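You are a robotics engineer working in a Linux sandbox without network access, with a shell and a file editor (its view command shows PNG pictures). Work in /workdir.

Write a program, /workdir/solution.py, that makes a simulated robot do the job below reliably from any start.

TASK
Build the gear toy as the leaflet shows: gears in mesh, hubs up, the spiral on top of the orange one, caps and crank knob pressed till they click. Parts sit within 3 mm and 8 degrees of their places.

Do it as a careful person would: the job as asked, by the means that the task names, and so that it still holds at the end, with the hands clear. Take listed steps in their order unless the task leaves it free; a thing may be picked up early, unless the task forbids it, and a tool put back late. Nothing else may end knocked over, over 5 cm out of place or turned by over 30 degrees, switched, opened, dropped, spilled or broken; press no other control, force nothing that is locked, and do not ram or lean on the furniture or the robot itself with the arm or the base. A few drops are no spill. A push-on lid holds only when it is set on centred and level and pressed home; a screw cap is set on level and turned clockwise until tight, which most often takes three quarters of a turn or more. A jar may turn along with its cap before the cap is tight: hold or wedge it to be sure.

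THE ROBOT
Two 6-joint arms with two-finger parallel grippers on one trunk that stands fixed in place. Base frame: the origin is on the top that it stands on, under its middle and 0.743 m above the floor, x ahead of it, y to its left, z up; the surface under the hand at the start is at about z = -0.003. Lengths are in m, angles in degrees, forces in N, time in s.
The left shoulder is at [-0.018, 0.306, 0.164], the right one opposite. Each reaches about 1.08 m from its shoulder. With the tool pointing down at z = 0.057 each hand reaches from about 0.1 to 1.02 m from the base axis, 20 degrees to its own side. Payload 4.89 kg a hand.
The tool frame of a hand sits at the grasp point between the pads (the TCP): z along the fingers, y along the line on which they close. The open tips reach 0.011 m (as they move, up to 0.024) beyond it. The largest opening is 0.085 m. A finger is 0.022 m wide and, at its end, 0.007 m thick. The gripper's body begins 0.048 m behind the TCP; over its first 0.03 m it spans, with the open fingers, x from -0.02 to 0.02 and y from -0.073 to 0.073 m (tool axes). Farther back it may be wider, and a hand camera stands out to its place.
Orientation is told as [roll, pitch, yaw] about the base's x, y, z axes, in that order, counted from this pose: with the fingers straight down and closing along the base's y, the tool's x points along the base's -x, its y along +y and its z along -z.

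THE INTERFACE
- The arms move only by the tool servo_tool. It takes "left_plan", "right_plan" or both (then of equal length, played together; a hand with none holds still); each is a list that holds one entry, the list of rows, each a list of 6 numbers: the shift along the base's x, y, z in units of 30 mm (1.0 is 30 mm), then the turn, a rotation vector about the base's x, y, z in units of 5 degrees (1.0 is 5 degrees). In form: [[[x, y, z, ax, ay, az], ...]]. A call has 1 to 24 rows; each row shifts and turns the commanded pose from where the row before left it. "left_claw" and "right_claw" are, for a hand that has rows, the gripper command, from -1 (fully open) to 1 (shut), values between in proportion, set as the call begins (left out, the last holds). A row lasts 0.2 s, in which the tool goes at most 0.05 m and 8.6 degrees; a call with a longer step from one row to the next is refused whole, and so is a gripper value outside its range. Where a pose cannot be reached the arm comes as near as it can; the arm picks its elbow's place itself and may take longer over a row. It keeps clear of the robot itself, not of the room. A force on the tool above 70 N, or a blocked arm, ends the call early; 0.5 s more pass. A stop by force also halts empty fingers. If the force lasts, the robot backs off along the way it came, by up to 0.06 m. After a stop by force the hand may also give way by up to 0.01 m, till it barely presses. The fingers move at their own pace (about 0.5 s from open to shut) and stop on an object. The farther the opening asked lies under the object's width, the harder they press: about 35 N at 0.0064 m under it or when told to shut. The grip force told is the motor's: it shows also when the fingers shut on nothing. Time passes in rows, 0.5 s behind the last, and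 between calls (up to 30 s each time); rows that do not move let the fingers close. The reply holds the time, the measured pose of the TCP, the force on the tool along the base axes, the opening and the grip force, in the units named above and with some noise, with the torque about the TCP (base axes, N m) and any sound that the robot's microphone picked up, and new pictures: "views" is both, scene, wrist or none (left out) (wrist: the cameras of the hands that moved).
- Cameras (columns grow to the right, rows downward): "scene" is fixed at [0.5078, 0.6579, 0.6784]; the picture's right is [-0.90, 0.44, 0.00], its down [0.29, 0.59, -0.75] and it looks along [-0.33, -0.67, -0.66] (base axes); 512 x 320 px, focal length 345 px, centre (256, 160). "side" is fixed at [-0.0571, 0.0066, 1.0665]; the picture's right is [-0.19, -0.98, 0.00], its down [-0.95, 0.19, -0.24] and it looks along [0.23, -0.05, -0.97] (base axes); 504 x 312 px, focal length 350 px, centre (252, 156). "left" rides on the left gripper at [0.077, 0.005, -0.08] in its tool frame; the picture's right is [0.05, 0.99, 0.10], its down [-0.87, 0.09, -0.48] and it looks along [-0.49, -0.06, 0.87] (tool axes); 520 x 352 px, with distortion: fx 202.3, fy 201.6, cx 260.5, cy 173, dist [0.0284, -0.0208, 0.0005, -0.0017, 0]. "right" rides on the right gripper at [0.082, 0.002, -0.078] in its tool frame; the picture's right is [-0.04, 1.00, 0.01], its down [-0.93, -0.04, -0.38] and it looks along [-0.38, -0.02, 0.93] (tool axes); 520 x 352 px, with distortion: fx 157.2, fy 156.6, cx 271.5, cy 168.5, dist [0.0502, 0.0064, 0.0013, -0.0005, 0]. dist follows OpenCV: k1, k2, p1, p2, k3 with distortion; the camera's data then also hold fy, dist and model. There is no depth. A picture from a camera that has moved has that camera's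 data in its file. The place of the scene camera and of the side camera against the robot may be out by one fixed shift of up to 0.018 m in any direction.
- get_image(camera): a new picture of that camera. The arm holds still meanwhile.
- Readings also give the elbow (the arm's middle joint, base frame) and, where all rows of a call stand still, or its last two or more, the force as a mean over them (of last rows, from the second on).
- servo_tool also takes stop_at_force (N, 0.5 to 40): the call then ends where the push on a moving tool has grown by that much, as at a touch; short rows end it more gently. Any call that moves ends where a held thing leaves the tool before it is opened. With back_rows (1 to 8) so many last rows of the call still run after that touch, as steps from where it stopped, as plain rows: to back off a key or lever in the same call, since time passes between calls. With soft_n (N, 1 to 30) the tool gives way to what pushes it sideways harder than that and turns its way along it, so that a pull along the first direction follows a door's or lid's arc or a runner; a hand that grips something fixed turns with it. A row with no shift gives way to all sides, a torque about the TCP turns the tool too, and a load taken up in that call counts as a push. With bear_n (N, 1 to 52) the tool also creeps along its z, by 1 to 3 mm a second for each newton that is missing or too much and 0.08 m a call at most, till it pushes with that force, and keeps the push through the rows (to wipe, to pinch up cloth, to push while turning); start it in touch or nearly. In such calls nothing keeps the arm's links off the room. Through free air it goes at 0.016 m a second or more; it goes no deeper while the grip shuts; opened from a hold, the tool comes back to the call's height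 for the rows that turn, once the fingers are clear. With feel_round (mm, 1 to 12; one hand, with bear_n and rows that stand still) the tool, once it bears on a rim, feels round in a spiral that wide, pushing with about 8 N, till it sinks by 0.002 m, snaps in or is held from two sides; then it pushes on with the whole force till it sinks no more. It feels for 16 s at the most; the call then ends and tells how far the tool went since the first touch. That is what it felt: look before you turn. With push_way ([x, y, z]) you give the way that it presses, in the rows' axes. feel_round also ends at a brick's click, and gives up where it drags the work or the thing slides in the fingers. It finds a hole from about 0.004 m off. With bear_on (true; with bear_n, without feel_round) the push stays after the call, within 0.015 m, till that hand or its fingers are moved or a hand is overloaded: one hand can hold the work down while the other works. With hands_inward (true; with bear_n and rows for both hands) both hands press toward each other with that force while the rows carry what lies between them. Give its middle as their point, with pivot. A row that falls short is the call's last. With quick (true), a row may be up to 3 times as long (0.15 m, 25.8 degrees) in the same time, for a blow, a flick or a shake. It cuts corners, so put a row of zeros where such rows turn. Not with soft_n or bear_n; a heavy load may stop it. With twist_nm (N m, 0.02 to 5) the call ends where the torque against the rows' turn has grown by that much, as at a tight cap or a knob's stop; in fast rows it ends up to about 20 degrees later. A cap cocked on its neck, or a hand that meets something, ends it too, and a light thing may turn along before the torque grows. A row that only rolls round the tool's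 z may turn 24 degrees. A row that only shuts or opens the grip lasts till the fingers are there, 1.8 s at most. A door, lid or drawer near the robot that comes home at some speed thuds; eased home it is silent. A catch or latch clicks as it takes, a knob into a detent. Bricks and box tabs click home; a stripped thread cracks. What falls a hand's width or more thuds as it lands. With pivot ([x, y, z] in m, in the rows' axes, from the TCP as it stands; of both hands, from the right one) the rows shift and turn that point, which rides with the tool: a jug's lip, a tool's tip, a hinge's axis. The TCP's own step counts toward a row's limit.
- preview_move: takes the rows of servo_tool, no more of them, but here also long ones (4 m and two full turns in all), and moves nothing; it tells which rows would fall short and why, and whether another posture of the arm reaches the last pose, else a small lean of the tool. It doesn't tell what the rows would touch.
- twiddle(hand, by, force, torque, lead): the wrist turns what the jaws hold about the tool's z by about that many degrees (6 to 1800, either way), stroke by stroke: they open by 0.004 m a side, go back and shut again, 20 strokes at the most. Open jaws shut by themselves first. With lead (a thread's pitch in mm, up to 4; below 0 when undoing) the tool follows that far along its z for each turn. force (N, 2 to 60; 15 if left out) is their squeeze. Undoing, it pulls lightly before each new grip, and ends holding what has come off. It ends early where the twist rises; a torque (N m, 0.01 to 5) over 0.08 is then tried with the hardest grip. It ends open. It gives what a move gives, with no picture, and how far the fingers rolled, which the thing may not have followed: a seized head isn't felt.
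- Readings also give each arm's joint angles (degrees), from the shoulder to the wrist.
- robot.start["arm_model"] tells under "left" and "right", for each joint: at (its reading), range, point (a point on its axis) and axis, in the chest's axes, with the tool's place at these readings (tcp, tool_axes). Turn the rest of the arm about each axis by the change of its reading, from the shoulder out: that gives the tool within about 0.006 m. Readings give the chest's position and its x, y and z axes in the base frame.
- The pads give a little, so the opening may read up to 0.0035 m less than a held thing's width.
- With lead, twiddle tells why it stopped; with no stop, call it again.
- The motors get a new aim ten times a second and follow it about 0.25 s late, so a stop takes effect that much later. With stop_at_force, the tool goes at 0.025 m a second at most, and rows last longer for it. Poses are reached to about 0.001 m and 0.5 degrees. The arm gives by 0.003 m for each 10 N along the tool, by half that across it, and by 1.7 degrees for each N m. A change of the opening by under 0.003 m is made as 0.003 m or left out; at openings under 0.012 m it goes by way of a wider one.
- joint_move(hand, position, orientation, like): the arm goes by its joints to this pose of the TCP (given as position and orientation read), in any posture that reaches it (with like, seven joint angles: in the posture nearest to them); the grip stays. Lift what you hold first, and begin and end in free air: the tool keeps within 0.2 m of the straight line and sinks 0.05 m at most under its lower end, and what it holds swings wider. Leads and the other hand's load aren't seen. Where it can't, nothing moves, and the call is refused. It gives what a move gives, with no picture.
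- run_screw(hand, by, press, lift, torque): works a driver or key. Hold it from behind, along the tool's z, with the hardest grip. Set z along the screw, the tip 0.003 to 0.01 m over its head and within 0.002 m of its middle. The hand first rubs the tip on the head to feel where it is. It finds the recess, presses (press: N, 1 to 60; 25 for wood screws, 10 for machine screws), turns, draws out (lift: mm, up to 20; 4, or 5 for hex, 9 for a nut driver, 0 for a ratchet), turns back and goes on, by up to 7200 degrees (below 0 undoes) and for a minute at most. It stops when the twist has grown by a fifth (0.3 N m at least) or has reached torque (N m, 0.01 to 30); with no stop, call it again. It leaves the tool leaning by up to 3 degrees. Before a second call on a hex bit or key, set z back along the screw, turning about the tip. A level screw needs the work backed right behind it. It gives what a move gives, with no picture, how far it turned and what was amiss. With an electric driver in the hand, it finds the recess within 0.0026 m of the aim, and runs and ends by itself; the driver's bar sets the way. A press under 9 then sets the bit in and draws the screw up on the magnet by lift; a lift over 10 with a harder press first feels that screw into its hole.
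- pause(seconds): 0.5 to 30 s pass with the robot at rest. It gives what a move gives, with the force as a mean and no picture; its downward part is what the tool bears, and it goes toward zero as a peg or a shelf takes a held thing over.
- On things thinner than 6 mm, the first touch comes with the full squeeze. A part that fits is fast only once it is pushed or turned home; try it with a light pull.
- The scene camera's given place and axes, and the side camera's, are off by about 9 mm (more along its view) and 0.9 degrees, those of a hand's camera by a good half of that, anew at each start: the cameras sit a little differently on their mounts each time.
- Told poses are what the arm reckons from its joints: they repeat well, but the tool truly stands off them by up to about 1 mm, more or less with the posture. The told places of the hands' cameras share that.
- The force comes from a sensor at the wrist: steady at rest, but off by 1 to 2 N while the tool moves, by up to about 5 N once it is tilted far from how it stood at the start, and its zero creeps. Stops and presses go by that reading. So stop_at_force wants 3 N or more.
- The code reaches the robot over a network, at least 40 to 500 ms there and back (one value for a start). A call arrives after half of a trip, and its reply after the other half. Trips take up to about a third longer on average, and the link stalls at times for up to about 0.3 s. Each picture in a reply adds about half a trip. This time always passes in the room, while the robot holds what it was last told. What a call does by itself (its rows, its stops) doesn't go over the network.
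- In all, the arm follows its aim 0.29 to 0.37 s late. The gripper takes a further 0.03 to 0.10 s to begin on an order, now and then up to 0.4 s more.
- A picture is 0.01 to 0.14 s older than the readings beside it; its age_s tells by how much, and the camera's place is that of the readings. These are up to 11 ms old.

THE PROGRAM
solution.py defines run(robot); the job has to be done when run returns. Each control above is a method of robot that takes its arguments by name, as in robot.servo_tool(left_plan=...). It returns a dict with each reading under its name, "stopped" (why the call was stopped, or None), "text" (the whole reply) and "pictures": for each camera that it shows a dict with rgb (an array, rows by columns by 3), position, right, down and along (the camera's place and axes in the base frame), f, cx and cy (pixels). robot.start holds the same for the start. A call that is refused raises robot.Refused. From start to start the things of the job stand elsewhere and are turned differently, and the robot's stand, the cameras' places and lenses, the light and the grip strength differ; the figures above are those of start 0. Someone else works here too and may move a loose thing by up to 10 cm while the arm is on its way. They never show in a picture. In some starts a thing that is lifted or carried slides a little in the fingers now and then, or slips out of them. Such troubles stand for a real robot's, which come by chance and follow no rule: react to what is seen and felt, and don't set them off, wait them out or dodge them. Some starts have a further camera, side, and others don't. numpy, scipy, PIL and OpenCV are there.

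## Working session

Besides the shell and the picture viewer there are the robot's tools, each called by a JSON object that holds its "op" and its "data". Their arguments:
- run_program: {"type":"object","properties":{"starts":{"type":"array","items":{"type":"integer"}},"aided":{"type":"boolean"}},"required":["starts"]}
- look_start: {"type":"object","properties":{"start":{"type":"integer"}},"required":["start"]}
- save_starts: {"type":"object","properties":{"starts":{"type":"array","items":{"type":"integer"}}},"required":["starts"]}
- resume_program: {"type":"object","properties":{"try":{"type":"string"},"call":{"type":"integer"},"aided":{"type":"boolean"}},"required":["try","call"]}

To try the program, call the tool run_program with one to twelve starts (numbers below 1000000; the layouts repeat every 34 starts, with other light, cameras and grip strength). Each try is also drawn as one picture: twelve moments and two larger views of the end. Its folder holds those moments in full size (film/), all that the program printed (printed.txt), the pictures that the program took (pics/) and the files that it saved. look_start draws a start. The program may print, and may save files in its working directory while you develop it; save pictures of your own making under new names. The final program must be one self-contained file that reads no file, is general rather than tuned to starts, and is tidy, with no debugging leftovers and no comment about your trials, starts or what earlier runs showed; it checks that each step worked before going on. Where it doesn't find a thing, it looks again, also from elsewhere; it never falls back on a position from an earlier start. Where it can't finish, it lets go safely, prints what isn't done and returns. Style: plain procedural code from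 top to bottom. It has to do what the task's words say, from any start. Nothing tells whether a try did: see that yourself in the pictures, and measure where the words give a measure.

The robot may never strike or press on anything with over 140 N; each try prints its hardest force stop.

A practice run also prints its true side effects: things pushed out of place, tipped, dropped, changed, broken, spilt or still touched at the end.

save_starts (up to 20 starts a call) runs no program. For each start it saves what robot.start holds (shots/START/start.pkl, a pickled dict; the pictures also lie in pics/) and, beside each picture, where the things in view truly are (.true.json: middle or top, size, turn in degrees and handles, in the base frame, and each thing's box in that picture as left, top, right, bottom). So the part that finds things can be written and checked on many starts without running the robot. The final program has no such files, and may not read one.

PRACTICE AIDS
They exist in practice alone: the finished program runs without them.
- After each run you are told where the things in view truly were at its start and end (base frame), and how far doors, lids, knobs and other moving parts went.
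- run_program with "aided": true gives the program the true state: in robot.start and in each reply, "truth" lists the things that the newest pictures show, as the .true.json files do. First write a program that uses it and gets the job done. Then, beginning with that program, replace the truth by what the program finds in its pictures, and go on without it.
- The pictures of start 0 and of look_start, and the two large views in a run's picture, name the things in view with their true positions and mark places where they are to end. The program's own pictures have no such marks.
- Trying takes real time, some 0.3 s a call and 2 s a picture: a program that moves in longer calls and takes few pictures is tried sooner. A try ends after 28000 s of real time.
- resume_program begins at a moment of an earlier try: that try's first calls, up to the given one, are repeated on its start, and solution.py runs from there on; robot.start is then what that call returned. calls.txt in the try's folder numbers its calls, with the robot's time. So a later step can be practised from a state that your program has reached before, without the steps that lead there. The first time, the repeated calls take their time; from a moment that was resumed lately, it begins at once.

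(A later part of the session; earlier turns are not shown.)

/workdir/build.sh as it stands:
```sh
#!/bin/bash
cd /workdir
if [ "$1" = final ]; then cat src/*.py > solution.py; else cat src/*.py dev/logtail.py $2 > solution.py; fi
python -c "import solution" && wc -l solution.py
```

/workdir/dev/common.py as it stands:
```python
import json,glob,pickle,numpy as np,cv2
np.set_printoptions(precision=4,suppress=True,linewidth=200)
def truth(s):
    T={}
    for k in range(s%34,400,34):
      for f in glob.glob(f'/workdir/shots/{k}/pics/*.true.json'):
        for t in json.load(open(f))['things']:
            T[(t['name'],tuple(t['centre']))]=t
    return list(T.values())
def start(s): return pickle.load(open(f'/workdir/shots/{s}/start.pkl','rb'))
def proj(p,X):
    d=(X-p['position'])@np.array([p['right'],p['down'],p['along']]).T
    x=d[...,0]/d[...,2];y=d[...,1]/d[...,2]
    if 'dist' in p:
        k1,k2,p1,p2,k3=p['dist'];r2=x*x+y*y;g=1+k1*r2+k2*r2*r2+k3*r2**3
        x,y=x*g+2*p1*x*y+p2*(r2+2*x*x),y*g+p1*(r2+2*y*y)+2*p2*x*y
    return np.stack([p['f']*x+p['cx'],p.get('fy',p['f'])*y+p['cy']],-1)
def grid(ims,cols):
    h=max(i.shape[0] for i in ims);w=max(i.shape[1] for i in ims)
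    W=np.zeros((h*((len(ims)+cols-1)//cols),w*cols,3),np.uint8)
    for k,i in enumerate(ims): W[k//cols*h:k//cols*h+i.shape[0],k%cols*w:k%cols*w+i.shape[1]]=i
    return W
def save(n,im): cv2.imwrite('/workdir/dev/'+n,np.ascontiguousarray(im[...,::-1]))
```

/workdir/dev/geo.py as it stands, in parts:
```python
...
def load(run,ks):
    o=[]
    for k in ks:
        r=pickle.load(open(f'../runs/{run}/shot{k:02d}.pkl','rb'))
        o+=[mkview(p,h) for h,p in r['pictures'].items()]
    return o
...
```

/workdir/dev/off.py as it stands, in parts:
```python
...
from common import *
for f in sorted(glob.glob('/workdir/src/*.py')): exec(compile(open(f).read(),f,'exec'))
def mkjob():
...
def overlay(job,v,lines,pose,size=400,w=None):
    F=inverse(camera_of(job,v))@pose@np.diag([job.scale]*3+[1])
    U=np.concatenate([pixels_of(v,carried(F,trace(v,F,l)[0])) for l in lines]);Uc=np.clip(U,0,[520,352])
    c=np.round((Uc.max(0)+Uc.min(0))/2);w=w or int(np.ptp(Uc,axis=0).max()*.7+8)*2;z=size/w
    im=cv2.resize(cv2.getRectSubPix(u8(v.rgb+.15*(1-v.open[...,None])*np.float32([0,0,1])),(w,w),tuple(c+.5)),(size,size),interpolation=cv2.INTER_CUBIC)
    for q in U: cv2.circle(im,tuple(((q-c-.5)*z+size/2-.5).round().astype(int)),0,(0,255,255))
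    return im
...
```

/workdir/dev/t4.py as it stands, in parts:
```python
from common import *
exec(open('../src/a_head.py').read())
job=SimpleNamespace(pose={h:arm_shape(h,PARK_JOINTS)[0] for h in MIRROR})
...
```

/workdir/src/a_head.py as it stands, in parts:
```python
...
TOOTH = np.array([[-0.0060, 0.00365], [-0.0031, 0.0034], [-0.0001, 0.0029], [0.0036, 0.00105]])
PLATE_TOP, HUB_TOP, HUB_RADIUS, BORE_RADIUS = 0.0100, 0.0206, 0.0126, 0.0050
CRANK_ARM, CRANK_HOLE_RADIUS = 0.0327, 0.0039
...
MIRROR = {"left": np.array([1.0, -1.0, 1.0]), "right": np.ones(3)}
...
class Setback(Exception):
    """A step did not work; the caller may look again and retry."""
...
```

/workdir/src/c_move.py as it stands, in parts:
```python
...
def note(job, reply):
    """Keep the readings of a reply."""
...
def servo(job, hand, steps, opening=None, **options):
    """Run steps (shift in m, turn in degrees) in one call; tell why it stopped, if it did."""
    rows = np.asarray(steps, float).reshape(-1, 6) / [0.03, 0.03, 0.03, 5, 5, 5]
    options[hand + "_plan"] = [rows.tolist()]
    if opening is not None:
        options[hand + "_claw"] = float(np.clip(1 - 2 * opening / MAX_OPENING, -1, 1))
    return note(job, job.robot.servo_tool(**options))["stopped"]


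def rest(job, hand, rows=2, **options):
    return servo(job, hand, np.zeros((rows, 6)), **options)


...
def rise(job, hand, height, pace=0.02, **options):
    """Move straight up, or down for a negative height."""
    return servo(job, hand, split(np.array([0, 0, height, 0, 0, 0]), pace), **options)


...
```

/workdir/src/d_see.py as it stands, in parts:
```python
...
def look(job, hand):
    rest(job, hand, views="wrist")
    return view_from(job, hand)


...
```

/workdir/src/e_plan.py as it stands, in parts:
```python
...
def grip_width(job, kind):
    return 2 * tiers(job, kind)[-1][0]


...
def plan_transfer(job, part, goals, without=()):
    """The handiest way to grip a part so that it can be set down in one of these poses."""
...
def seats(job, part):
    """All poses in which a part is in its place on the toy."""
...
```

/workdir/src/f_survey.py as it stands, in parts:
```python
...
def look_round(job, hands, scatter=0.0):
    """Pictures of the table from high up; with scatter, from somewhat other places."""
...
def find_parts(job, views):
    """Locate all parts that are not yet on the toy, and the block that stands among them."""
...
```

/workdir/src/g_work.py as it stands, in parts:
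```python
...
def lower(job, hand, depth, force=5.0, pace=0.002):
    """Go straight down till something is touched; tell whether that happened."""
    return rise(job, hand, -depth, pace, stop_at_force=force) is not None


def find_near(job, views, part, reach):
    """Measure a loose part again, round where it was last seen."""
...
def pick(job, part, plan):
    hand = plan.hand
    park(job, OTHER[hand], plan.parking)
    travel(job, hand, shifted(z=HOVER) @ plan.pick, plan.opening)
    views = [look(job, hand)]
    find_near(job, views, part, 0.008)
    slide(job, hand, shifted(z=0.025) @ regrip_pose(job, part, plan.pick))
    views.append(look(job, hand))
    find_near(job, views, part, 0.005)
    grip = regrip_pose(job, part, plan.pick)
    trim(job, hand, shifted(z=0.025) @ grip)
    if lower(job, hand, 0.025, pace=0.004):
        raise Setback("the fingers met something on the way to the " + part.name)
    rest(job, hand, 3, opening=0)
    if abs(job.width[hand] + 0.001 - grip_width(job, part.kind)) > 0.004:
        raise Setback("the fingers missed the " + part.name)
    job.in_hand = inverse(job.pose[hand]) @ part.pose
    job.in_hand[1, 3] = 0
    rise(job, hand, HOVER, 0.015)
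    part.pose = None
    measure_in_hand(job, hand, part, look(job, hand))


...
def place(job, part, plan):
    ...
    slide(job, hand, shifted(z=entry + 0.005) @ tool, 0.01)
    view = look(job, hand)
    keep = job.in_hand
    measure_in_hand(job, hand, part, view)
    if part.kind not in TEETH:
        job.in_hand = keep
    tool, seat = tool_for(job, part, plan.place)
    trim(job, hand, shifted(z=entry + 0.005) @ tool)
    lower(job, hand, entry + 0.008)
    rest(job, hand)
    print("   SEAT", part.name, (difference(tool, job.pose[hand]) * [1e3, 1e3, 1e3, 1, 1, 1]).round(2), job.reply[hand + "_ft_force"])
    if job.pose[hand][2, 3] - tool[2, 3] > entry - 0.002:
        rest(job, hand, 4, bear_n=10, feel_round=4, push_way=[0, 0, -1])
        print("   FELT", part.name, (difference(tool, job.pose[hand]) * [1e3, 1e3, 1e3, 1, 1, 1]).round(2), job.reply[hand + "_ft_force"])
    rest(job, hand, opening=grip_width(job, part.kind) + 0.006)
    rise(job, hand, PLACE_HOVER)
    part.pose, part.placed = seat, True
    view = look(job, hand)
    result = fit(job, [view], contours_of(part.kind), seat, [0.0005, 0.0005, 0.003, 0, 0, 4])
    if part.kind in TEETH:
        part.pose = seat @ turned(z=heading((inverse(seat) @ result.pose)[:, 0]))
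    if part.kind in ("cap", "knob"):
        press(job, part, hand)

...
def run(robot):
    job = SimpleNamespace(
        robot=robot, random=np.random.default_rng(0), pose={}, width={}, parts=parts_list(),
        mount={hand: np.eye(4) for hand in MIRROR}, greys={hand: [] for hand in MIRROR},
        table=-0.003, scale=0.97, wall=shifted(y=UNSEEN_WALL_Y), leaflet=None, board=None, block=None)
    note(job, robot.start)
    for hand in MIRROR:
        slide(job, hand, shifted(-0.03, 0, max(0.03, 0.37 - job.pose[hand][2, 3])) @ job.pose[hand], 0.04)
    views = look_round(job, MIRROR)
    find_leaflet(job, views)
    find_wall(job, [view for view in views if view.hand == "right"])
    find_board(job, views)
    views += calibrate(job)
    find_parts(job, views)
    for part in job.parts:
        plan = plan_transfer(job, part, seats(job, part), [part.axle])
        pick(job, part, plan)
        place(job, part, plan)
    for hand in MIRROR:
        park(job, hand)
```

```bash
cd /workdir; head -22 runs/010_start19/printed.txt | cut -c1-420; cat >> dev/off.py <<'EOF'
def load_log(run):
    d=sorted(glob.glob(f'/workdir/runs/{run}*/log.pkl'))[-1];VV,F=pickle.load(open(d,'rb'))
    class Lazy:
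        def __len__(s): return len(VV)
        def __getitem__(s,k):
            v=SimpleNamespace(**VV[k]);v.raw=v.rgb;v.rgb=np.float32(v.raw*v.gain);v.open=np.float32(np.unpackbits(v.open).reshape(v.raw.shape[:2]));return v
    return Lazy(),F
def job_of(state): return SimpleNamespace(**pickle.loads(state))
EOF
cat > dev/showfit.py <<'EOF'
from off import *
V,F=load_log(sys.argv[1]);ims=[];size=int(os.environ.get('SZ',320))
for a in sys.argv[2:]:
    if a[0]=='v': ims.append(cv2.resize(V[int(a[1:])].raw[:,84:436],(size,size)));cv2.putText(ims[-1],a,(3,12),0,.45,(255,255,0));continue
    for k in ([int(a)] if a.isdigit() else [k for k,f in enumerate(F) if f['who']==a]):
        f=F[k];job=job_of(f['state']);im=overlay(job,V[f['views'][-1]],f['lines'],f['result'].pose,size)
        cv2.putText(im,f"{k} {f['who']} v{f['views'][-1]} q{f['result'].quality:.2f}",(3,12),0,.45,(255,255,0));ims.append(im)
save('a.png',grid(ims,min(len(ims),1600//size)))
EOF
cd dev; python showfit.py 010 measure_in_hand check_board place v41 v32
```

```text
    fit#0 find_board v9 [-0.51 -4.95 -5.91  0.    0.    0.06] q0.94 [0.94]
    fit#1 find_board v9 [-0.17 -0.15  1.71  0.    0.   -0.  ] q0.75 [0.94 0.   0.06 0.32 0.06 0.01]
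    fit#2 find_board v9 [-0.17 -0.11  1.76  0.    0.    0.  ] q0.93 [0.94 0.91 0.9  0.91 0.84 0.83]
    fit#3 calibrate v21 [-0.56  0.38  2.48  0.    0.   -0.38] q0.85 [0.86 0.83 0.82 0.81 0.82 0.81]
  calibrate 102s (cpu 2.9) ([281.8, 83.3, 14.5, -88.3], np.float64(1.0031), [array([ 0.97,  0.66, -2.97,  0.46, -0.06,  0.24]), array([-1.4 ,  5.33,  2.55, -0.16, -0.25,  0.52])], [320.0, -539.7, 0.0, 1.6], [468.5, 69.6, -3.0, -89.8])
  find_parts 102s (cpu 6.1) [('red', (0.52, [190.6, 296.1])), ('yellow', (0.45, [218.7, -190.6])), ('blue', (0.47, [324.9, -172.2])), ('orange', (0.38, [425.4, -20.6])), ('green', (0.55, [313.4, 308.6])), ('disc', (0.53, [271.3, -347.5])), ('cap of red', (0.63, [156.3, 30.3])), ('cap of yellow', (0.57, [454.7, -270.2])), ('cap of blue', (0.53, [106.0, 99.2])), ('cap of orange', (0.53, [429.1, 129.2])), ('cap of green
  plan_transfer 102s (cpu 0.2) ('red', ('left', (-40, 20), (-113, 20), 2.9, -5.0))
  find_near 114s (cpu 0.1) ('red', [188.8, 296.7, -5.6, -15.1])
  find_near 117s (cpu 0.2) ('red', [188.9, 296.7, -6.1, -15.1])
    . 121s l {'stop_at_force': 5.0} [192.4 294.3  31.7] F [0.7, -0.5, 0.3] w 0.0369 
    . 123s l  [192.4 294.3  31.8] F [0.4, -0.3, 2.7] w 0.0257 
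    fit#12 measure_in_hand v24 [-0.02 -0.36 -0.53  0.03  0.04  0.1 ] q0.83 [0.86 0.71 0.66 0.99]
    fit#13 check_board v25 [-0.48  0.37  0.    0.    0.    0.06] q0.72 [0.97 0.   0.   0.   0.   0.  ]
    fit#14 measure_in_hand v26 [ 0.22 -0.54 -0.37  0.08  0.07 -0.1 ] q0.83 [0.83 0.76 0.92 0.97]
    . 138s l {'stop_at_force': 5.0} [271.3 167.9  51.7] F [0.4, -0.3, 0.9] w 0.0257 stopped in row 19 (left hand): touch
   SEAT red [ 0.16  0.09 -1.66  0.13  0.05  0.08] [0.2, -0.2, 0.9]
    fit#15 place v27 [ 0.26 -0.07 -1.25  0.    0.   -0.01] q0.80 [0.85 0.66 0.47 0.91]
  plan_transfer 143s (cpu 0.4) ('yellow', ('left', (-120, 0), (-58, 0), 1.9, -5.0))
  find_near 148s (cpu 0.1) ('yellow', [219.3, -191.7, -5.3, 29.0])
  find_near 150s (cpu 0.1) ('yellow', [219.4, -191.5, -5.5, 29.0])
    . 154s l {'stop_at_force': 5.0} [ 220.2 -191.9   31. ] F [0.3, 0.0, 0.3] w 0.0363 
    . 155s l  [ 220.2 -191.9   31. ] F [0.1, 0.2, 0.7] w 0.0251 
```

View /workdir/dev/a.png

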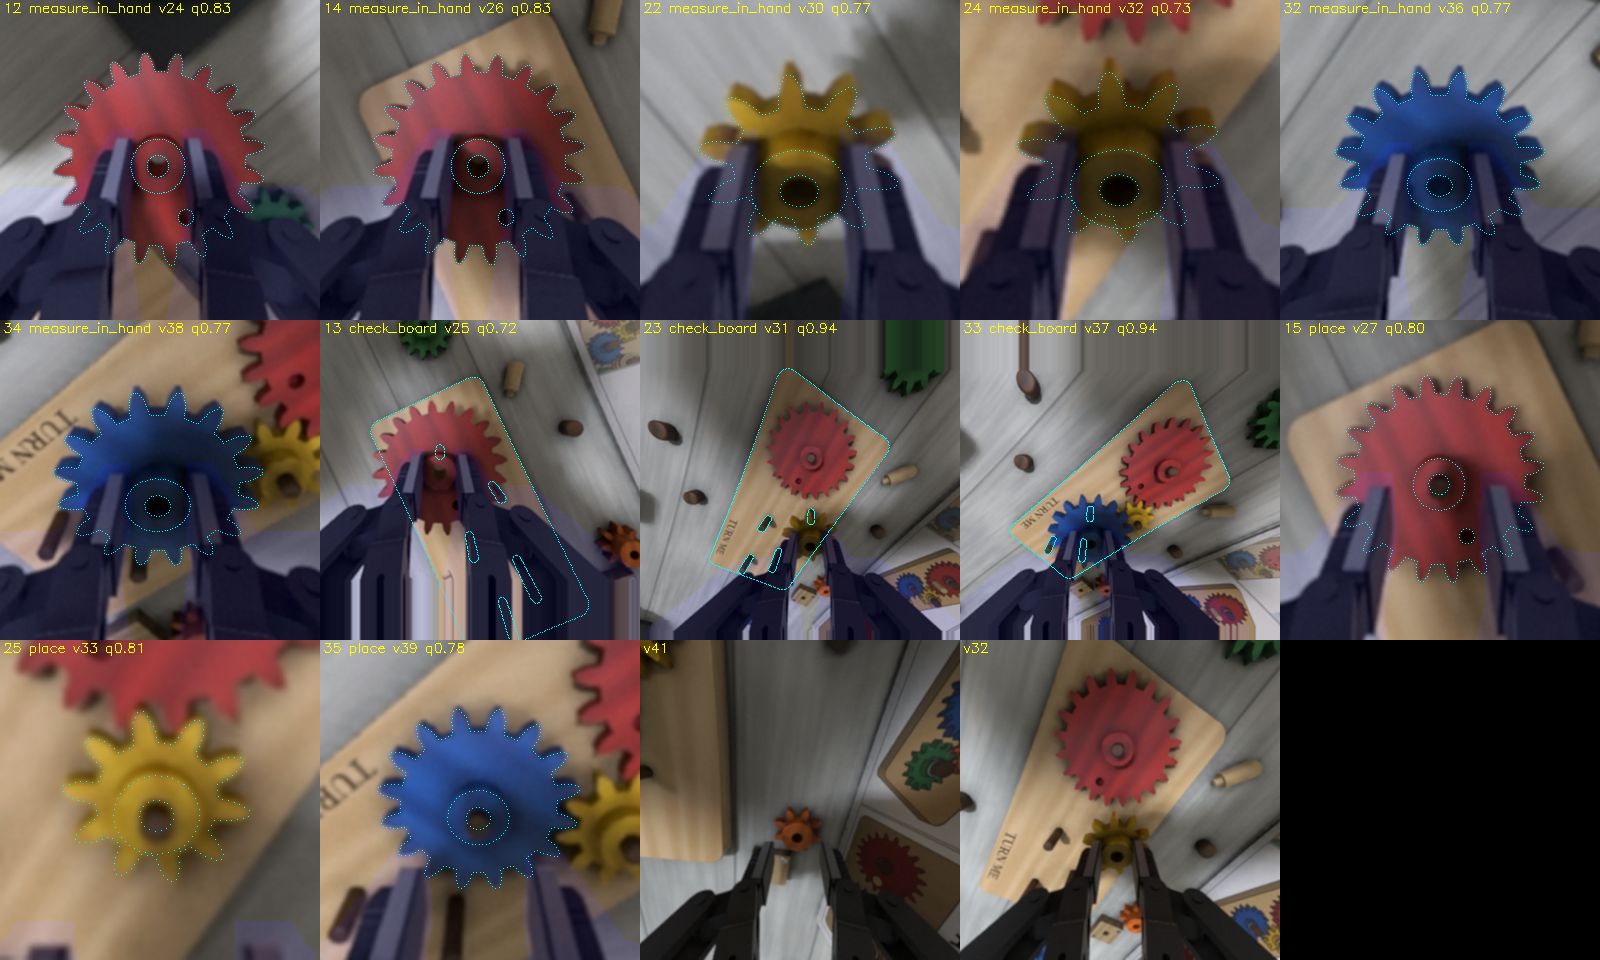

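```bash
cd /workdir/dev; python - <<'EOF'
from off import *
V,F=load_log('010')
print([(k,f['views'],round(f['result'].quality,2)) for k,f in enumerate(F) if k>35])
k=max(range(39,len(F)),key=lambda k:F[k]['result'].quality);f=F[k];job=job_of(f['state'])
ims=[overlay(job,V[i],f['lines'],f['result'].pose,500) for i in f['views']]
im=cv2.imread('../runs/010_start19/film.png')[600:,640:,::-1];ims.append(cv2.resize(im[160:340,230:410],(500,500),interpolation=cv2.INTER_CUBIC))
save('a.png',grid(ims,3))
EOF
```

```text
[(36, [40], np.float64(0.61)), (37, [40], np.float64(0.4)), (38, [40], np.float64(0.33)), (39, [40, 41], np.float64(0.62)), (40, [40, 41], np.float64(0.39)), (41, [40, 41], np.float64(0.4))]
```

View /workdir/dev/a.png

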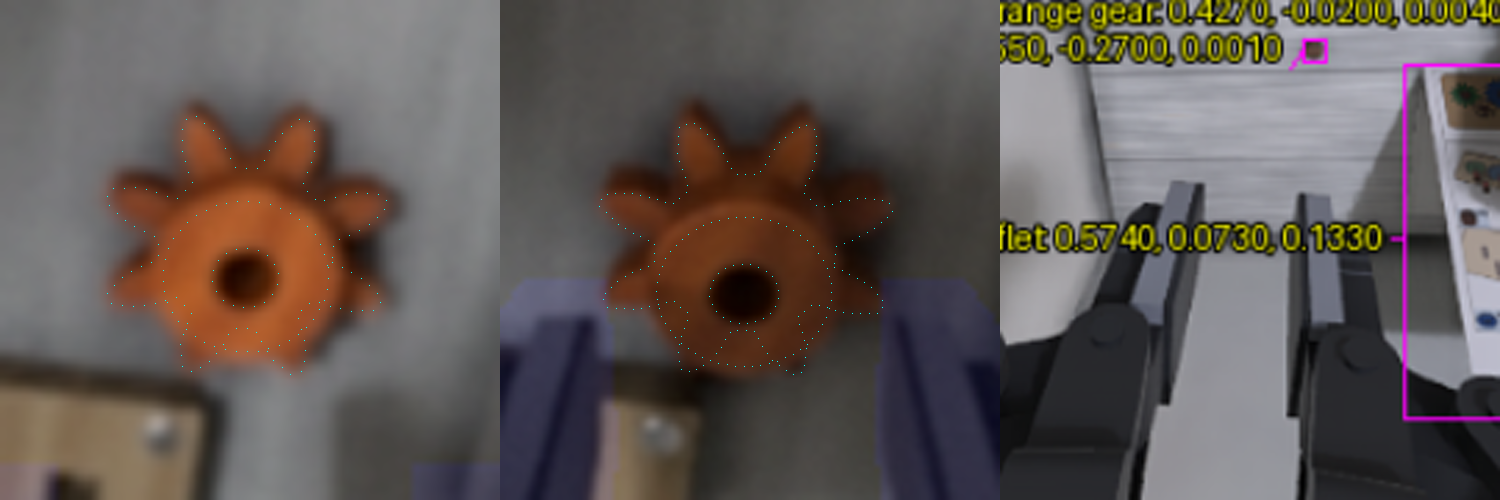

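```bash
cd /workdir && python - <<'EOF'
def sub(p,a,b):
    p='/workdir/src/'+p;s=open(p).read();assert a in s,(p,a);open(p,'w').write(s.replace(a,b))
sub('a_head.py','PLATE_TOP, HUB_TOP, HUB_RADIUS, BORE_RADIUS = 0.0100, 0.0206, 0.0126, 0.0050','HUB_RADII = {"red": 0.0126, "yellow": 0.0126, "blue": 0.0126, "orange": 0.0143, "green": 0.0126}\nPLATE_TOP, HUB_TOP, BORE_RADIUS = 0.0100, 0.0206, 0.0050')
sub('b_room.py','HUB_RADIUS','HUB_RADII[kind]')
sub('d_see.py','HUB_RADIUS','HUB_RADII[kind]')
sub('g_work.py','''    lower(job, hand, entry + 0.008)
    rest(job, hand)
''','''    for force in (5, 8, 12):
        lower(job, hand, job.pose[hand][2, 3] - tool[2, 3] + 0.003, force)
        if job.pose[hand][2, 3] - tool[2, 3] < 0.002:
            break
    rest(job, hand)
''')
EOF
cat > dev/ed.py <<'EOF'
def sub(p,a,b):
    p=p if p.startswith('/') else '/workdir/src/'+p;s=open(p).read();assert a in s,(p,a);open(p,'w').write(s.replace(a,b))
def put(p,name,new):
    "replace a top-level function"
    import re
    p=p if p.startswith('/') else '/workdir/src/'+p;s=open(p).read();a=s.index('def '+name+'(');m=re.search(r'\n\n\n(?=\S)',s[a:]);b=a+m.start() if m else len(s)
    new=new.strip('\n')
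    open(p,'w').write((s[:a]+new+s[b:] if new else s[:a]+s[b+3:]).rstrip('\n')+'\n')
EOF
./build.sh dev
```

```text
1368 solution.py
```

{"op": "run_program", "data": {"starts": [19], "aided": true}}

```text
start 19: the program ran to its end; ended at 154 s after 104 calls; force stops 0; side effects: none; picture: runs/011_start19/film.png
truly, at the start (base frame, m): gear board middle [0.282, 0.084, 0.023], turned -88.0 degrees; red gear middle [0.189, 0.297, 0.004], turned -15.0 degrees; yellow gear middle [0.219, -0.192, 0.004], turned -79.0 degrees; blue gear middle [0.326, -0.173, 0.004], turned -174.0 degrees; orange gear middle [0.426, -0.02, 0.004], turned -59.0 degrees; green gear middle [0.312, 0.311, 0.004], turned 60.0 degrees; spiral disc middle [0.271, -0.347, -0.002], turned 89.0 degrees; axle cap middle [0.106, 0.099, 0.001], turned 162.0 degrees; axle cap middle [0.156, 0.03, 0.001], turned -36.0 degrees; axle cap middle [0.429, 0.13, 0.001], turned 28.0 degrees; axle cap middle [0.455, -0.27, 0.001], turned 121.0 degrees; axle cap middle [0.355, 0.462, 0.001], turned -75.0 degrees; crank knob middle [0.388, 0.213, 0.002], turned 56.0 degrees; gear toy leaflet middle [0.574, 0.073, 0.133], turned -90.0 degrees
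truly, at the end (base frame, m): gear board middle [0.282, 0.084, 0.023], turned -88.0 degrees; red gear middle [0.189, 0.297, 0.004], turned -16.0 degrees; yellow gear middle [0.275, -0.249, 0.004], turned -81.0 degrees; blue gear middle [0.326, -0.173, 0.004], turned -174.0 degrees; orange gear middle [0.426, -0.02, 0.004], turned -59.0 degrees; green gear middle [0.312, 0.311, 0.004], turned 60.0 degrees; spiral disc middle [0.271, -0.347, -0.002], turned 89.0 degrees; axle cap middle [0.106, 0.099, 0.001], turned 162.0 degrees; axle cap middle [0.156, 0.03, 0.001], turned -36.0 degrees; axle cap middle [0.429, 0.13, 0.001], turned 28.0 degrees; axle cap middle [0.455, -0.27, 0.001], turned 121.0 degrees; axle cap middle [0.355, 0.462, 0.001], turned -75.0 degrees; crank knob middle [0.388, 0.213, 0.002], turned 56.0 degrees; gear toy leaflet middle [0.574, 0.073, 0.133], turned -90.0 degrees
0.45, [219.1, -190.9])), ('blue', (0.46, [325.5, -172.3])), ('orange', (0.53, [425.5, -20.4])), ('green', (0.57, [313.0, 308.9])), ('disc', (0.56, [271.7, -347.9])), ('cap of red', (0.62, [156.2, 30.0])), ('cap of yellow', (0.58, [455.2, -270.1])), ('cap of blue', (0.56, [106.0, 98.7])), ('cap of orange', (0.54, [429.0, 129.5])), ('cap of green', (0.51, [356.3, 461.7])), ('knob', (0.67, [381.2, 201.4])), [403.8, -69.9, -6.6, 1.9]]
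  plan_transfer 101s (cpu 0.2) ('red', ('left', (-40, 20), (-113, 20), 2.9, -5.0))
  find_near 115s (cpu 0.1) ('red', [188.7, 296.7, -5.9, -15.0])
  find_near 117s (cpu 0.2) ('red', [188.8, 296.7, -6.5, -15.0])
    . 121s l {'stop_at_force': 5.0} [192.3 294.2  31. ] F [0.3, -0.4, -0.1] w 0.0369 
    . 122s l  [192.3 294.2  31.1] F [0.4, -0.7, 0.2] w 0.0257 
    . 124s l  [191.6 294.3  93.5] F [0.5, 0.0, -0.9] w 0.0 stopped in row 5 (left hand): the held thing left the tool; the commanded pose is now the measured one
    fit#12 measure_in_hand v24 [-0.33 -0.49 -0.06 -0.32 -0.05 -0.73] q0.21 [0.21 0.   0.   0.  ]
    fit#13 check_board v25 [-0.2   0.49  0.    0.    0.    0.  ] q0.78 [0.99 0.   0.   0.   0.   0.  ]
    fit#14 measure_in_hand v26 [-0.37 -0.16 -0.02  0.07  0.1  -0.15] q0.15 [0.15 0.   0.   0.  ]
    . 136s l {'stop_at_force': 5} [271.7 166.8  68.9] F [0.5, -1.0, 1.2] w 0.0 stopped in row 11 (left hand): touch
    . 137s l {'stop_at_force': 8} [271.6 166.8  68.9] F [-0.2, -0.9, 1.2] w 0.0 stopped in row 3 (left hand): touch
    . 138s l {'stop_at_force': 12} [271.5 166.7  68.8] F [-0.3, -0.7, 1.3] w 0.0 stopped in row 4 (left hand): touch
   SEAT red [-0.36 -0.3  17.13 -0.15  0.21 -0.11] [0.1, -0.7, 0.9]
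    fit#15 place v27 [ 0.34 -0.25  1.15  0.    0.    0.11] q0.20 [0.18 0.18 0.46 0.15]
  plan_transfer 143s (cpu 0.4) ('yellow', ('left', (-120, 0), (-58, 0), 1.9, -5.0))
  find_near 148s (cpu 0.1) ('yellow', [219.5, -191.7, -5.7, 29.0])
  find_near 150s (cpu 0.2) ('yellow', [219.5, -191.7, -5.8, 29.0])
    . 152s l {'stop_at_force': 5.0} [ 219.7 -192.1   29.9] F [0.0, 0.1, 0.4] w 0.036 
    . 154s l  [ 219.9 -191.1   29.8] F [0.1, -0.1, 0.3] w 0.0 
Traceback (most recent call last):
  File "solution.py", line 1364, in run
    _run(robot)
    ~~~~^^^^^^^
  File "solution.py", line 1300, in run
    pick(job, part, plan)
    ~~~~^^^^^^^^^^^^^^^^^
  File "solution.py", line 1201, in pick
    raise Setback("the fingers missed the " + part.name)
<run_path>.Setback: the fingers missed the yellow




END 154s cpu 16 views 30
```

```bash
cd /workdir/dev && python - <<'EOF'
from off import *
V,F=load_log('011')
for k in (27,28,29): print(k,V[k].t,[t['centre'] for t in V[k].truth if 'yellow' in t['name']])
print([(k,f['views'],round(f['result'].quality,2)) for k,f in enumerate(F) if k>15])
EOF
grep -n "left the" -B3 -A3 ../runs/011_start19/printed.txt | cut -c1-200 | head -3
```

```text
27 143.1 [[0.219, -0.192, 0.004]]
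28 147.5 [[0.219, -0.192, 0.004]]
29 150.1 [[0.275, -0.249, 0.004]]
[(16, [28], np.float64(0.87)), (17, [28], np.float64(0.88)), (18, [28], np.float64(0.63)), (19, [28, 29], np.float64(0.47)), (20, [28, 29], np.float64(0.42)), (21, [28, 29], np.float64(0.36))]
9-  find_near 117s (cpu 0.2) ('red', [188.8, 296.7, -6.5, -15.0])
10-    . 121s l {'stop_at_force': 5.0} [192.3 294.2  31. ] F [0.3, -0.4, -0.1] w 0.0369 
11-    . 122s l  [192.3 294.2  31.1] F [0.4, -0.7, 0.2] w 0.0257 
```

```bash
cd /workdir/dev && python - <<'EOF'
from ed import *
sub('c_move.py','''    return note(job, job.robot.servo_tool(**options))["stopped"]
''','''    stopped = note(job, job.robot.servo_tool(**options))["stopped"]
    if job.held is not None and job.width[job.held.hand] < 0.6 * job.held.width:
        name, job.held = job.held.part.name, None
        raise Setback("the %s slipped out of the fingers" % name)
    return stopped
''')
sub('g_work.py','''    views.append(look(job, hand))
    find_near(job, views, part, 0.005)''','''    find_near(job, [look(job, hand)], part, 0.005)''')
sub('g_work.py','''    job.in_hand[1, 3] = 0
''','''    job.in_hand[1, 3] = 0
    job.held = SimpleNamespace(hand=hand, part=part, width=job.width[hand])
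''')
sub('g_work.py','''    rest(job, hand, opening=grip_width(job, part.kind) + 0.006)
''','''    job.held = None
    rest(job, hand, opening=grip_width(job, part.kind) + 0.006)
''')
sub('g_work.py','''        plan = plan_transfer(job, part, seats(job, part), [part.axle])
        pick(job, part, plan)
        place(job, part, plan)
''','''        for attempt in range(3):
            try:
                plan = plan_transfer(job, part, seats(job, part), [part.axle])
                pick(job, part, plan)
                place(job, part, plan)
                break
            except Setback as setback:
                print("SETBACK", setback)
                rise(job, plan.hand, max(0.01, 0.12 - job.pose[plan.hand][2, 3]))
                find_parts(job, look_round(job, MIRROR))
''')
sub('g_work.py','block=None)','block=None, held=None)')
EOF
cd ..; ./build.sh dev
```

```text
1380 solution.py
```

{"op": "run_program", "data": {"starts": [19,24], "aided": true}}

```text
start 19: the program ran to its end; ended at 654 s after 426 calls; force stops 0; side effects: none; picture: runs/012_start19/film.png
truly, at the start (base frame, m): gear board middle [0.282, 0.084, 0.023], turned -88.0 degrees; red gear middle [0.189, 0.297, 0.004], turned -15.0 degrees; yellow gear middle [0.219, -0.192, 0.004], turned -79.0 degrees; blue gear middle [0.326, -0.173, 0.004], turned -174.0 degrees; orange gear middle [0.426, -0.02, 0.004], turned -59.0 degrees; green gear middle [0.312, 0.311, 0.004], turned 60.0 degrees; spiral disc middle [0.271, -0.347, -0.002], turned 89.0 degrees; axle cap middle [0.106, 0.099, 0.001], turned 162.0 degrees; axle cap middle [0.156, 0.03, 0.001], turned -36.0 degrees; axle cap middle [0.429, 0.13, 0.001], turned 28.0 degrees; axle cap middle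 [0.455, -0.27, 0.001], turned 121.0 degrees; axle cap middle [0.355, 0.462, 0.001], turned -75.0 degrees; crank knob middle [0.388, 0.213, 0.002], turned 56.0 degrees; gear toy leaflet middle [0.574, 0.073, 0.133], turned -90.0 degrees
truly, at the end (base frame, m): gear board middle [0.283, 0.083, 0.023], turned -88.0 degrees; red gear middle [0.274, 0.171, 0.024], turned -89.0 degrees; yellow gear middle [0.313, 0.107, 0.024], turned -13.0 degrees; blue gear middle [0.265, 0.063, 0.024], turned -160.0 degrees; orange gear middle [0.305, 0.017, 0.024], turned -27.0 degrees; green gear middle [0.271, -0.019, 0.024], turned -69.0 degrees; spiral disc middle [0.305, 0.018, 0.039], turned 160.0 degrees; axle cap middle [0.305, 0.018, 0.052], turned -176.0 degrees; axle cap middle [0.274, 0.171, 0.043], turned -54.0 degrees; axle cap middle [0.265, 0.063, 0.043], turned 70.0 degrees; axle cap middle [0.313, 0.107, 0.043], turned 173.0 degrees; axle cap middle [0.271, -0.019, 0.043], turned -143.0 degrees; crank knob middle [0.274, 0.138, 0.037], turned -137.0 degrees
   PRESS cap of green [ 0.26 -0.16  0.03 -0.22  0.05  0.3 ] [-4.4, 5.6, 26.4]
   PRESS cap of green [ 0.36 -0.16  0.03 -0.22  0.05  0.3 ] [-5.6, 7.2, 32.0]
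   PRESS cap of green [ 0.36 -0.26 -0.07 -0.22  0.05  0.3 ] [-5.6, 7.7, 34.8]
  plan_transfer 589s (cpu 2.9) ('knob', ('left', (57, 40), (42, -50), 6.0, -5.0))
  find_near 597s (cpu 0.1) ('knob', [381.6, 201.1, 3.0, 56.5])
  find_near 600s (cpu 0.1) ('knob', [381.4, 201.2, 3.0, 56.1])
    . 604s l {'stop_at_force': 5.0} [398.8 226.8  21.6] F [0.1, 0.5, -0.1] w 0.0279 
    . 606s l  [398.8 226.8  21.7] F [0.3, 0.5, -0.5] w 0.0167 
    fit#96 measure_in_hand v95 [-0.21 -0.14 -0.1   0.26 -0.11  0.07] q0.81 [0.78 0.86]
    fit#97 check_board v96 [-0.08  0.32  0.    0.    0.   -0.1 ] q0.70 [0.83]
    fit#98 measure_in_hand v97 [-0.22  0.03 -0.45 -0.07  0.02  0.03] q0.28 [0.44 0.03]
    . 620s l {'stop_at_force': 5} [260.1 125.8  61.4] F [1.2, -1.1, 2.6] w 0.0167 stopped in row 6 (left hand): touch
    . 621s l {'stop_at_force': 8} [259.9 125.7  61.3] F [1.2, -0.7, 1.8] w 0.0167 stopped in row 3 (left hand): touch
    . 622s l {'stop_at_force': 12} [259.8 125.5  61.2] F [1.5, -1.1, 1.0] w 0.0167 stopped in row 4 (left hand): touch
   SEAT knob [-0.03 -0.35  5.52  0.17 -0.1   0.26] [2.0, -0.7, 1.3]
    . 627s l {'bear_n': 10, 'feel_round': 4, 'push_way': [0, 0, -1]} [259.3 124.6  54.5] F [1.2, -0.9, 2.4] w 0.0167 the left tool went since the first touch: [-0.0004, -0.0004, -0.0051] / heard: snap / stopped in row 4 (left hand): it sank and bears again, or is held from two sides; the commanded pose is now the measured one
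   FELT knob [-0.63 -1.25 -1.28  0.56 -0.82  0.73] [1.2, -0.9, 2.4]
    fit#99 place v98 [ 0.04 -0.07 -0.83  0.    0.    0.17] q0.41 [0.43 0.28]
    . 634s l  [273.8 138.6 117.5] F [-0.2, 0.3, -0.4] w 0.0 
    . 639s l {'stop_at_force': 4} [273.9 138.6  81.7] F [0.4, 0.1, 1.1] w 0.0 stopped in row 14 (left hand): touch
   PRESS knob [ 0.11  0.29 -0.38 -0.06 -0.21  0.3 ] [0.4, 0.1, 1.1]
   PRESS knob [ 0.11  0.09 -0.48 -0.06 -0.21  0.3 ] [-1.1, 0.4, 6.3]
   PRESS knob [ 0.11 -0.01 -0.58  0.04 -0.2   0.3 ] [-2.6, 1.6, 11.8]
   PRESS knob [ 0.21 -0.01 -0.68  0.04 -0.2   0.3 ] [-3.6, 2.7, 18.1]
   PRESS knob [ 0.31 -0.11 -0.68  0.04 -0.2   0.3 ] [-4.7, 3.9, 23.3]
   PRESS knob [ 0.51 -0.21 -0.68  0.04 -0.2   0.3 ] [-6.3, 4.1, 29.1]
   PRESS knob [ 0.41 -0.51 -0.58  0.04 -0.2   0.3 ] [-7.5, 5.3, 34.9]
   PRESS knob [ 0.51 -0.61 -0.58  0.04 -0.2   0.3 ] [-7.2, 4.8, 39.4]



END 654s cpu 62 views 100

start 24: the program ran to its end; ended at 697 s after 466 calls; force stops 0; side effects: none; picture: runs/012_start24/film.png
truly, at the start (base frame, m): gear board middle [0.317, 0.032, 0.024], turned -88.0 degrees; red gear middle [0.378, -0.248, 0.005], turned 11.0 degrees; yellow gear middle [0.411, 0.419, 0.005], turned -174.0 degrees; blue gear middle [0.147, 0.303, 0.005], turned 176.0 degrees; orange gear middle [0.153, 0.1, 0.005], turned 19.0 degrees; green gear middle [0.335, -0.403, 0.005], turned 79.0 degrees; spiral disc middle [0.065, -0.275, -0.001], turned -6.0 degrees; axle cap middle [0.473, -0.194, 0.002], turned 141.0 degrees; axle cap middle [0.364, 0.31, 0.002], turned -108.0 degrees; axle cap middle [0.42, -0.024, 0.002], turned -15.0 degrees; axle cap middle [0.201, -0.043, 0.002], turned 79.0 degrees; axle cap middle [0.212, -0.198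, 0.002], turned 130.0 degrees; crank knob middle [0.398, -0.164, 0.003], turned 32.0 degrees; gear toy leaflet middle [0.593, 0.03, 0.137], turned -87.0 degrees
truly, at the end (base frame, m): gear board middle [0.317, 0.032, 0.024], turned -88.0 degrees; red gear middle [0.308, 0.119, 0.025], turned -88.0 degrees; yellow gear middle [0.348, 0.055, 0.025], turned 91.0 degrees; blue gear middle [0.299, 0.012, 0.025], turned -158.0 degrees; orange gear middle [0.339, -0.033, 0.025], turned 14.0 degrees; green gear middle [0.304, -0.069, 0.025], turned 143.0 degrees; spiral disc middle [0.339, -0.033, 0.04], turned -42.0 degrees; axle cap middle [0.299, 0.012, 0.044], turned 173.0 degrees; axle cap middle [0.308, 0.119, 0.045], turned -68.0 degrees; axle cap middle [0.347, 0.055, 0.044], turned -53.0 degrees; axle cap middle [0.304, -0.069, 0.044], turned 50.0 degrees; axle cap middle [0.339, -0.033, 0.053], turned 142.0 degrees; crank knob middle [0.31, 0.087, 0.041], turned -138.0 degrees
reen [ 0.24  0.52  0.78 -0.2  -0.3  -0.  ] [0.2, -0.5, 0.8]
   PRESS cap of green [ 0.24  0.52  0.68 -0.2  -0.3  -0.  ] [-1.0, -1.3, 6.2]
   PRESS cap of green [ 0.34  0.62  0.58 -0.2  -0.3  -0.  ] [-1.8, -2.4, 11.5]
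   PRESS cap of green [ 0.34  0.62  0.58 -0.2  -0.3  -0.  ] [-3.5, -3.5, 17.2]
   PRESS cap of green [ 0.34  0.62  0.48 -0.2  -0.3  -0.  ] [-4.8, -4.5, 22.7]
   PRESS cap of green [ 0.44  0.72  0.38 -0.2  -0.3  -0.  ] [-5.9, -5.2, 28.4]
   PRESS cap of green [ 0.44  0.72  0.38 -0.2  -0.3  -0.  ] [-6.6, -5.9, 31.1]
   PRESS cap of green [ 0.44  0.72  0.28 -0.2  -0.3  -0.  ] [-7.5, -6.7, 36.5]
  plan_transfer 641s (cpu 2.2) ('knob', ('right', (32, 35), (42, -55), 6.6, -5.0))
  find_near 647s (cpu 0.1) ('knob', [386.3, -170.8, 2.9, 31.9])
  find_near 650s (cpu 0.1) ('knob', [386.6, -170.8, 3.0, 31.3])
    . 654s r {'stop_at_force': 5.0} [ 410.2 -156.5   22.4] F [0.4, 0.5, -0.4] w 0.0279 
    . 655s r  [ 410.3 -156.5   22.6] F [0.4, 0.2, -0.3] w 0.0167 
    fit#99 measure_in_hand v107 [-0.43  0.27 -0.1   0.26 -0.06  0.3 ] q0.70 [0.68 0.72]
    fit#100 check_board v108 [0.31 0.33 0.   0.   0.   0.03] q0.10 [0.16]
    fit#101 measure_in_hand v109 [ 0.3   0.35  0.56 -0.58  0.33  0.13] q0.66 [0.94 0.33]
    . 668s r {'stop_at_force': 5} [295.6  73.2  57.9] F [-0.1, 0.2, 0.5] w 0.0167 stopped in row 7 (right hand): touch
    . 670s r {'stop_at_force': 8} [295.6  73.3  57.3] F [-0.1, 0.5, 0.1] w 0.0167 stopped in row 5 (right hand): touch
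    . 671s r {'stop_at_force': 12} [295.5  73.4  56.9] F [0.0, 0.6, 1.2] w 0.0167 stopped in row 4 (right hand): touch
   SEAT knob [-0.35 -0.05  4.5   0.42 -0.01 -0.3 ] [0.0, 0.2, 1.0]
    fit#102 place v110 [-0.12  0.03  0.3   0.    0.    0.26] q0.35 [0.35 0.33]
    . 679s r  [310.3  87.5 117.2] F [0.5, 0.0, -0.3] w 0.0 
    . 682s r {'stop_at_force': 4} [310.4  87.3  87.1] F [0.0, -0.4, 0.4] w 0.0 stopped in row 9 (right hand): touch
   PRESS knob [ 0.31  0.32  5.19 -0.05  0.09 -0.1 ] [0.0, -0.4, 0.4]
   PRESS knob [ 0.41  0.42  5.19 -0.05  0.09 -0.1 ] [-0.6, -0.9, 5.1]
   PRESS knob [ 0.61  0.82  5.19  0.    0.   -0.1 ] [-1.0, -1.2, 9.8]
   PRESS knob [ 0.11  0.72  4.99  0.    0.   -0.1 ] [-0.6, -1.0, 14.3]
   PRESS knob [ 1.01  1.22  4.89  0.09  0.05 -0.1 ] [-1.1, -1.3, 19.0]
   PRESS knob [ 0.81  1.62  4.69  0.14 -0.04 -0.1 ] [-1.0, -1.2, 23.4]
   PRESS knob [ 0.81  1.52  3.39  0.09  0.05 -0.1 ] [-2.4, -1.5, 24.9]
   PRESS knob [ 0.71  1.82  3.29  0.14 -0.04 -0.1 ] [-1.3, -0.5, 28.3]



END 697s cpu 77 views 112
```

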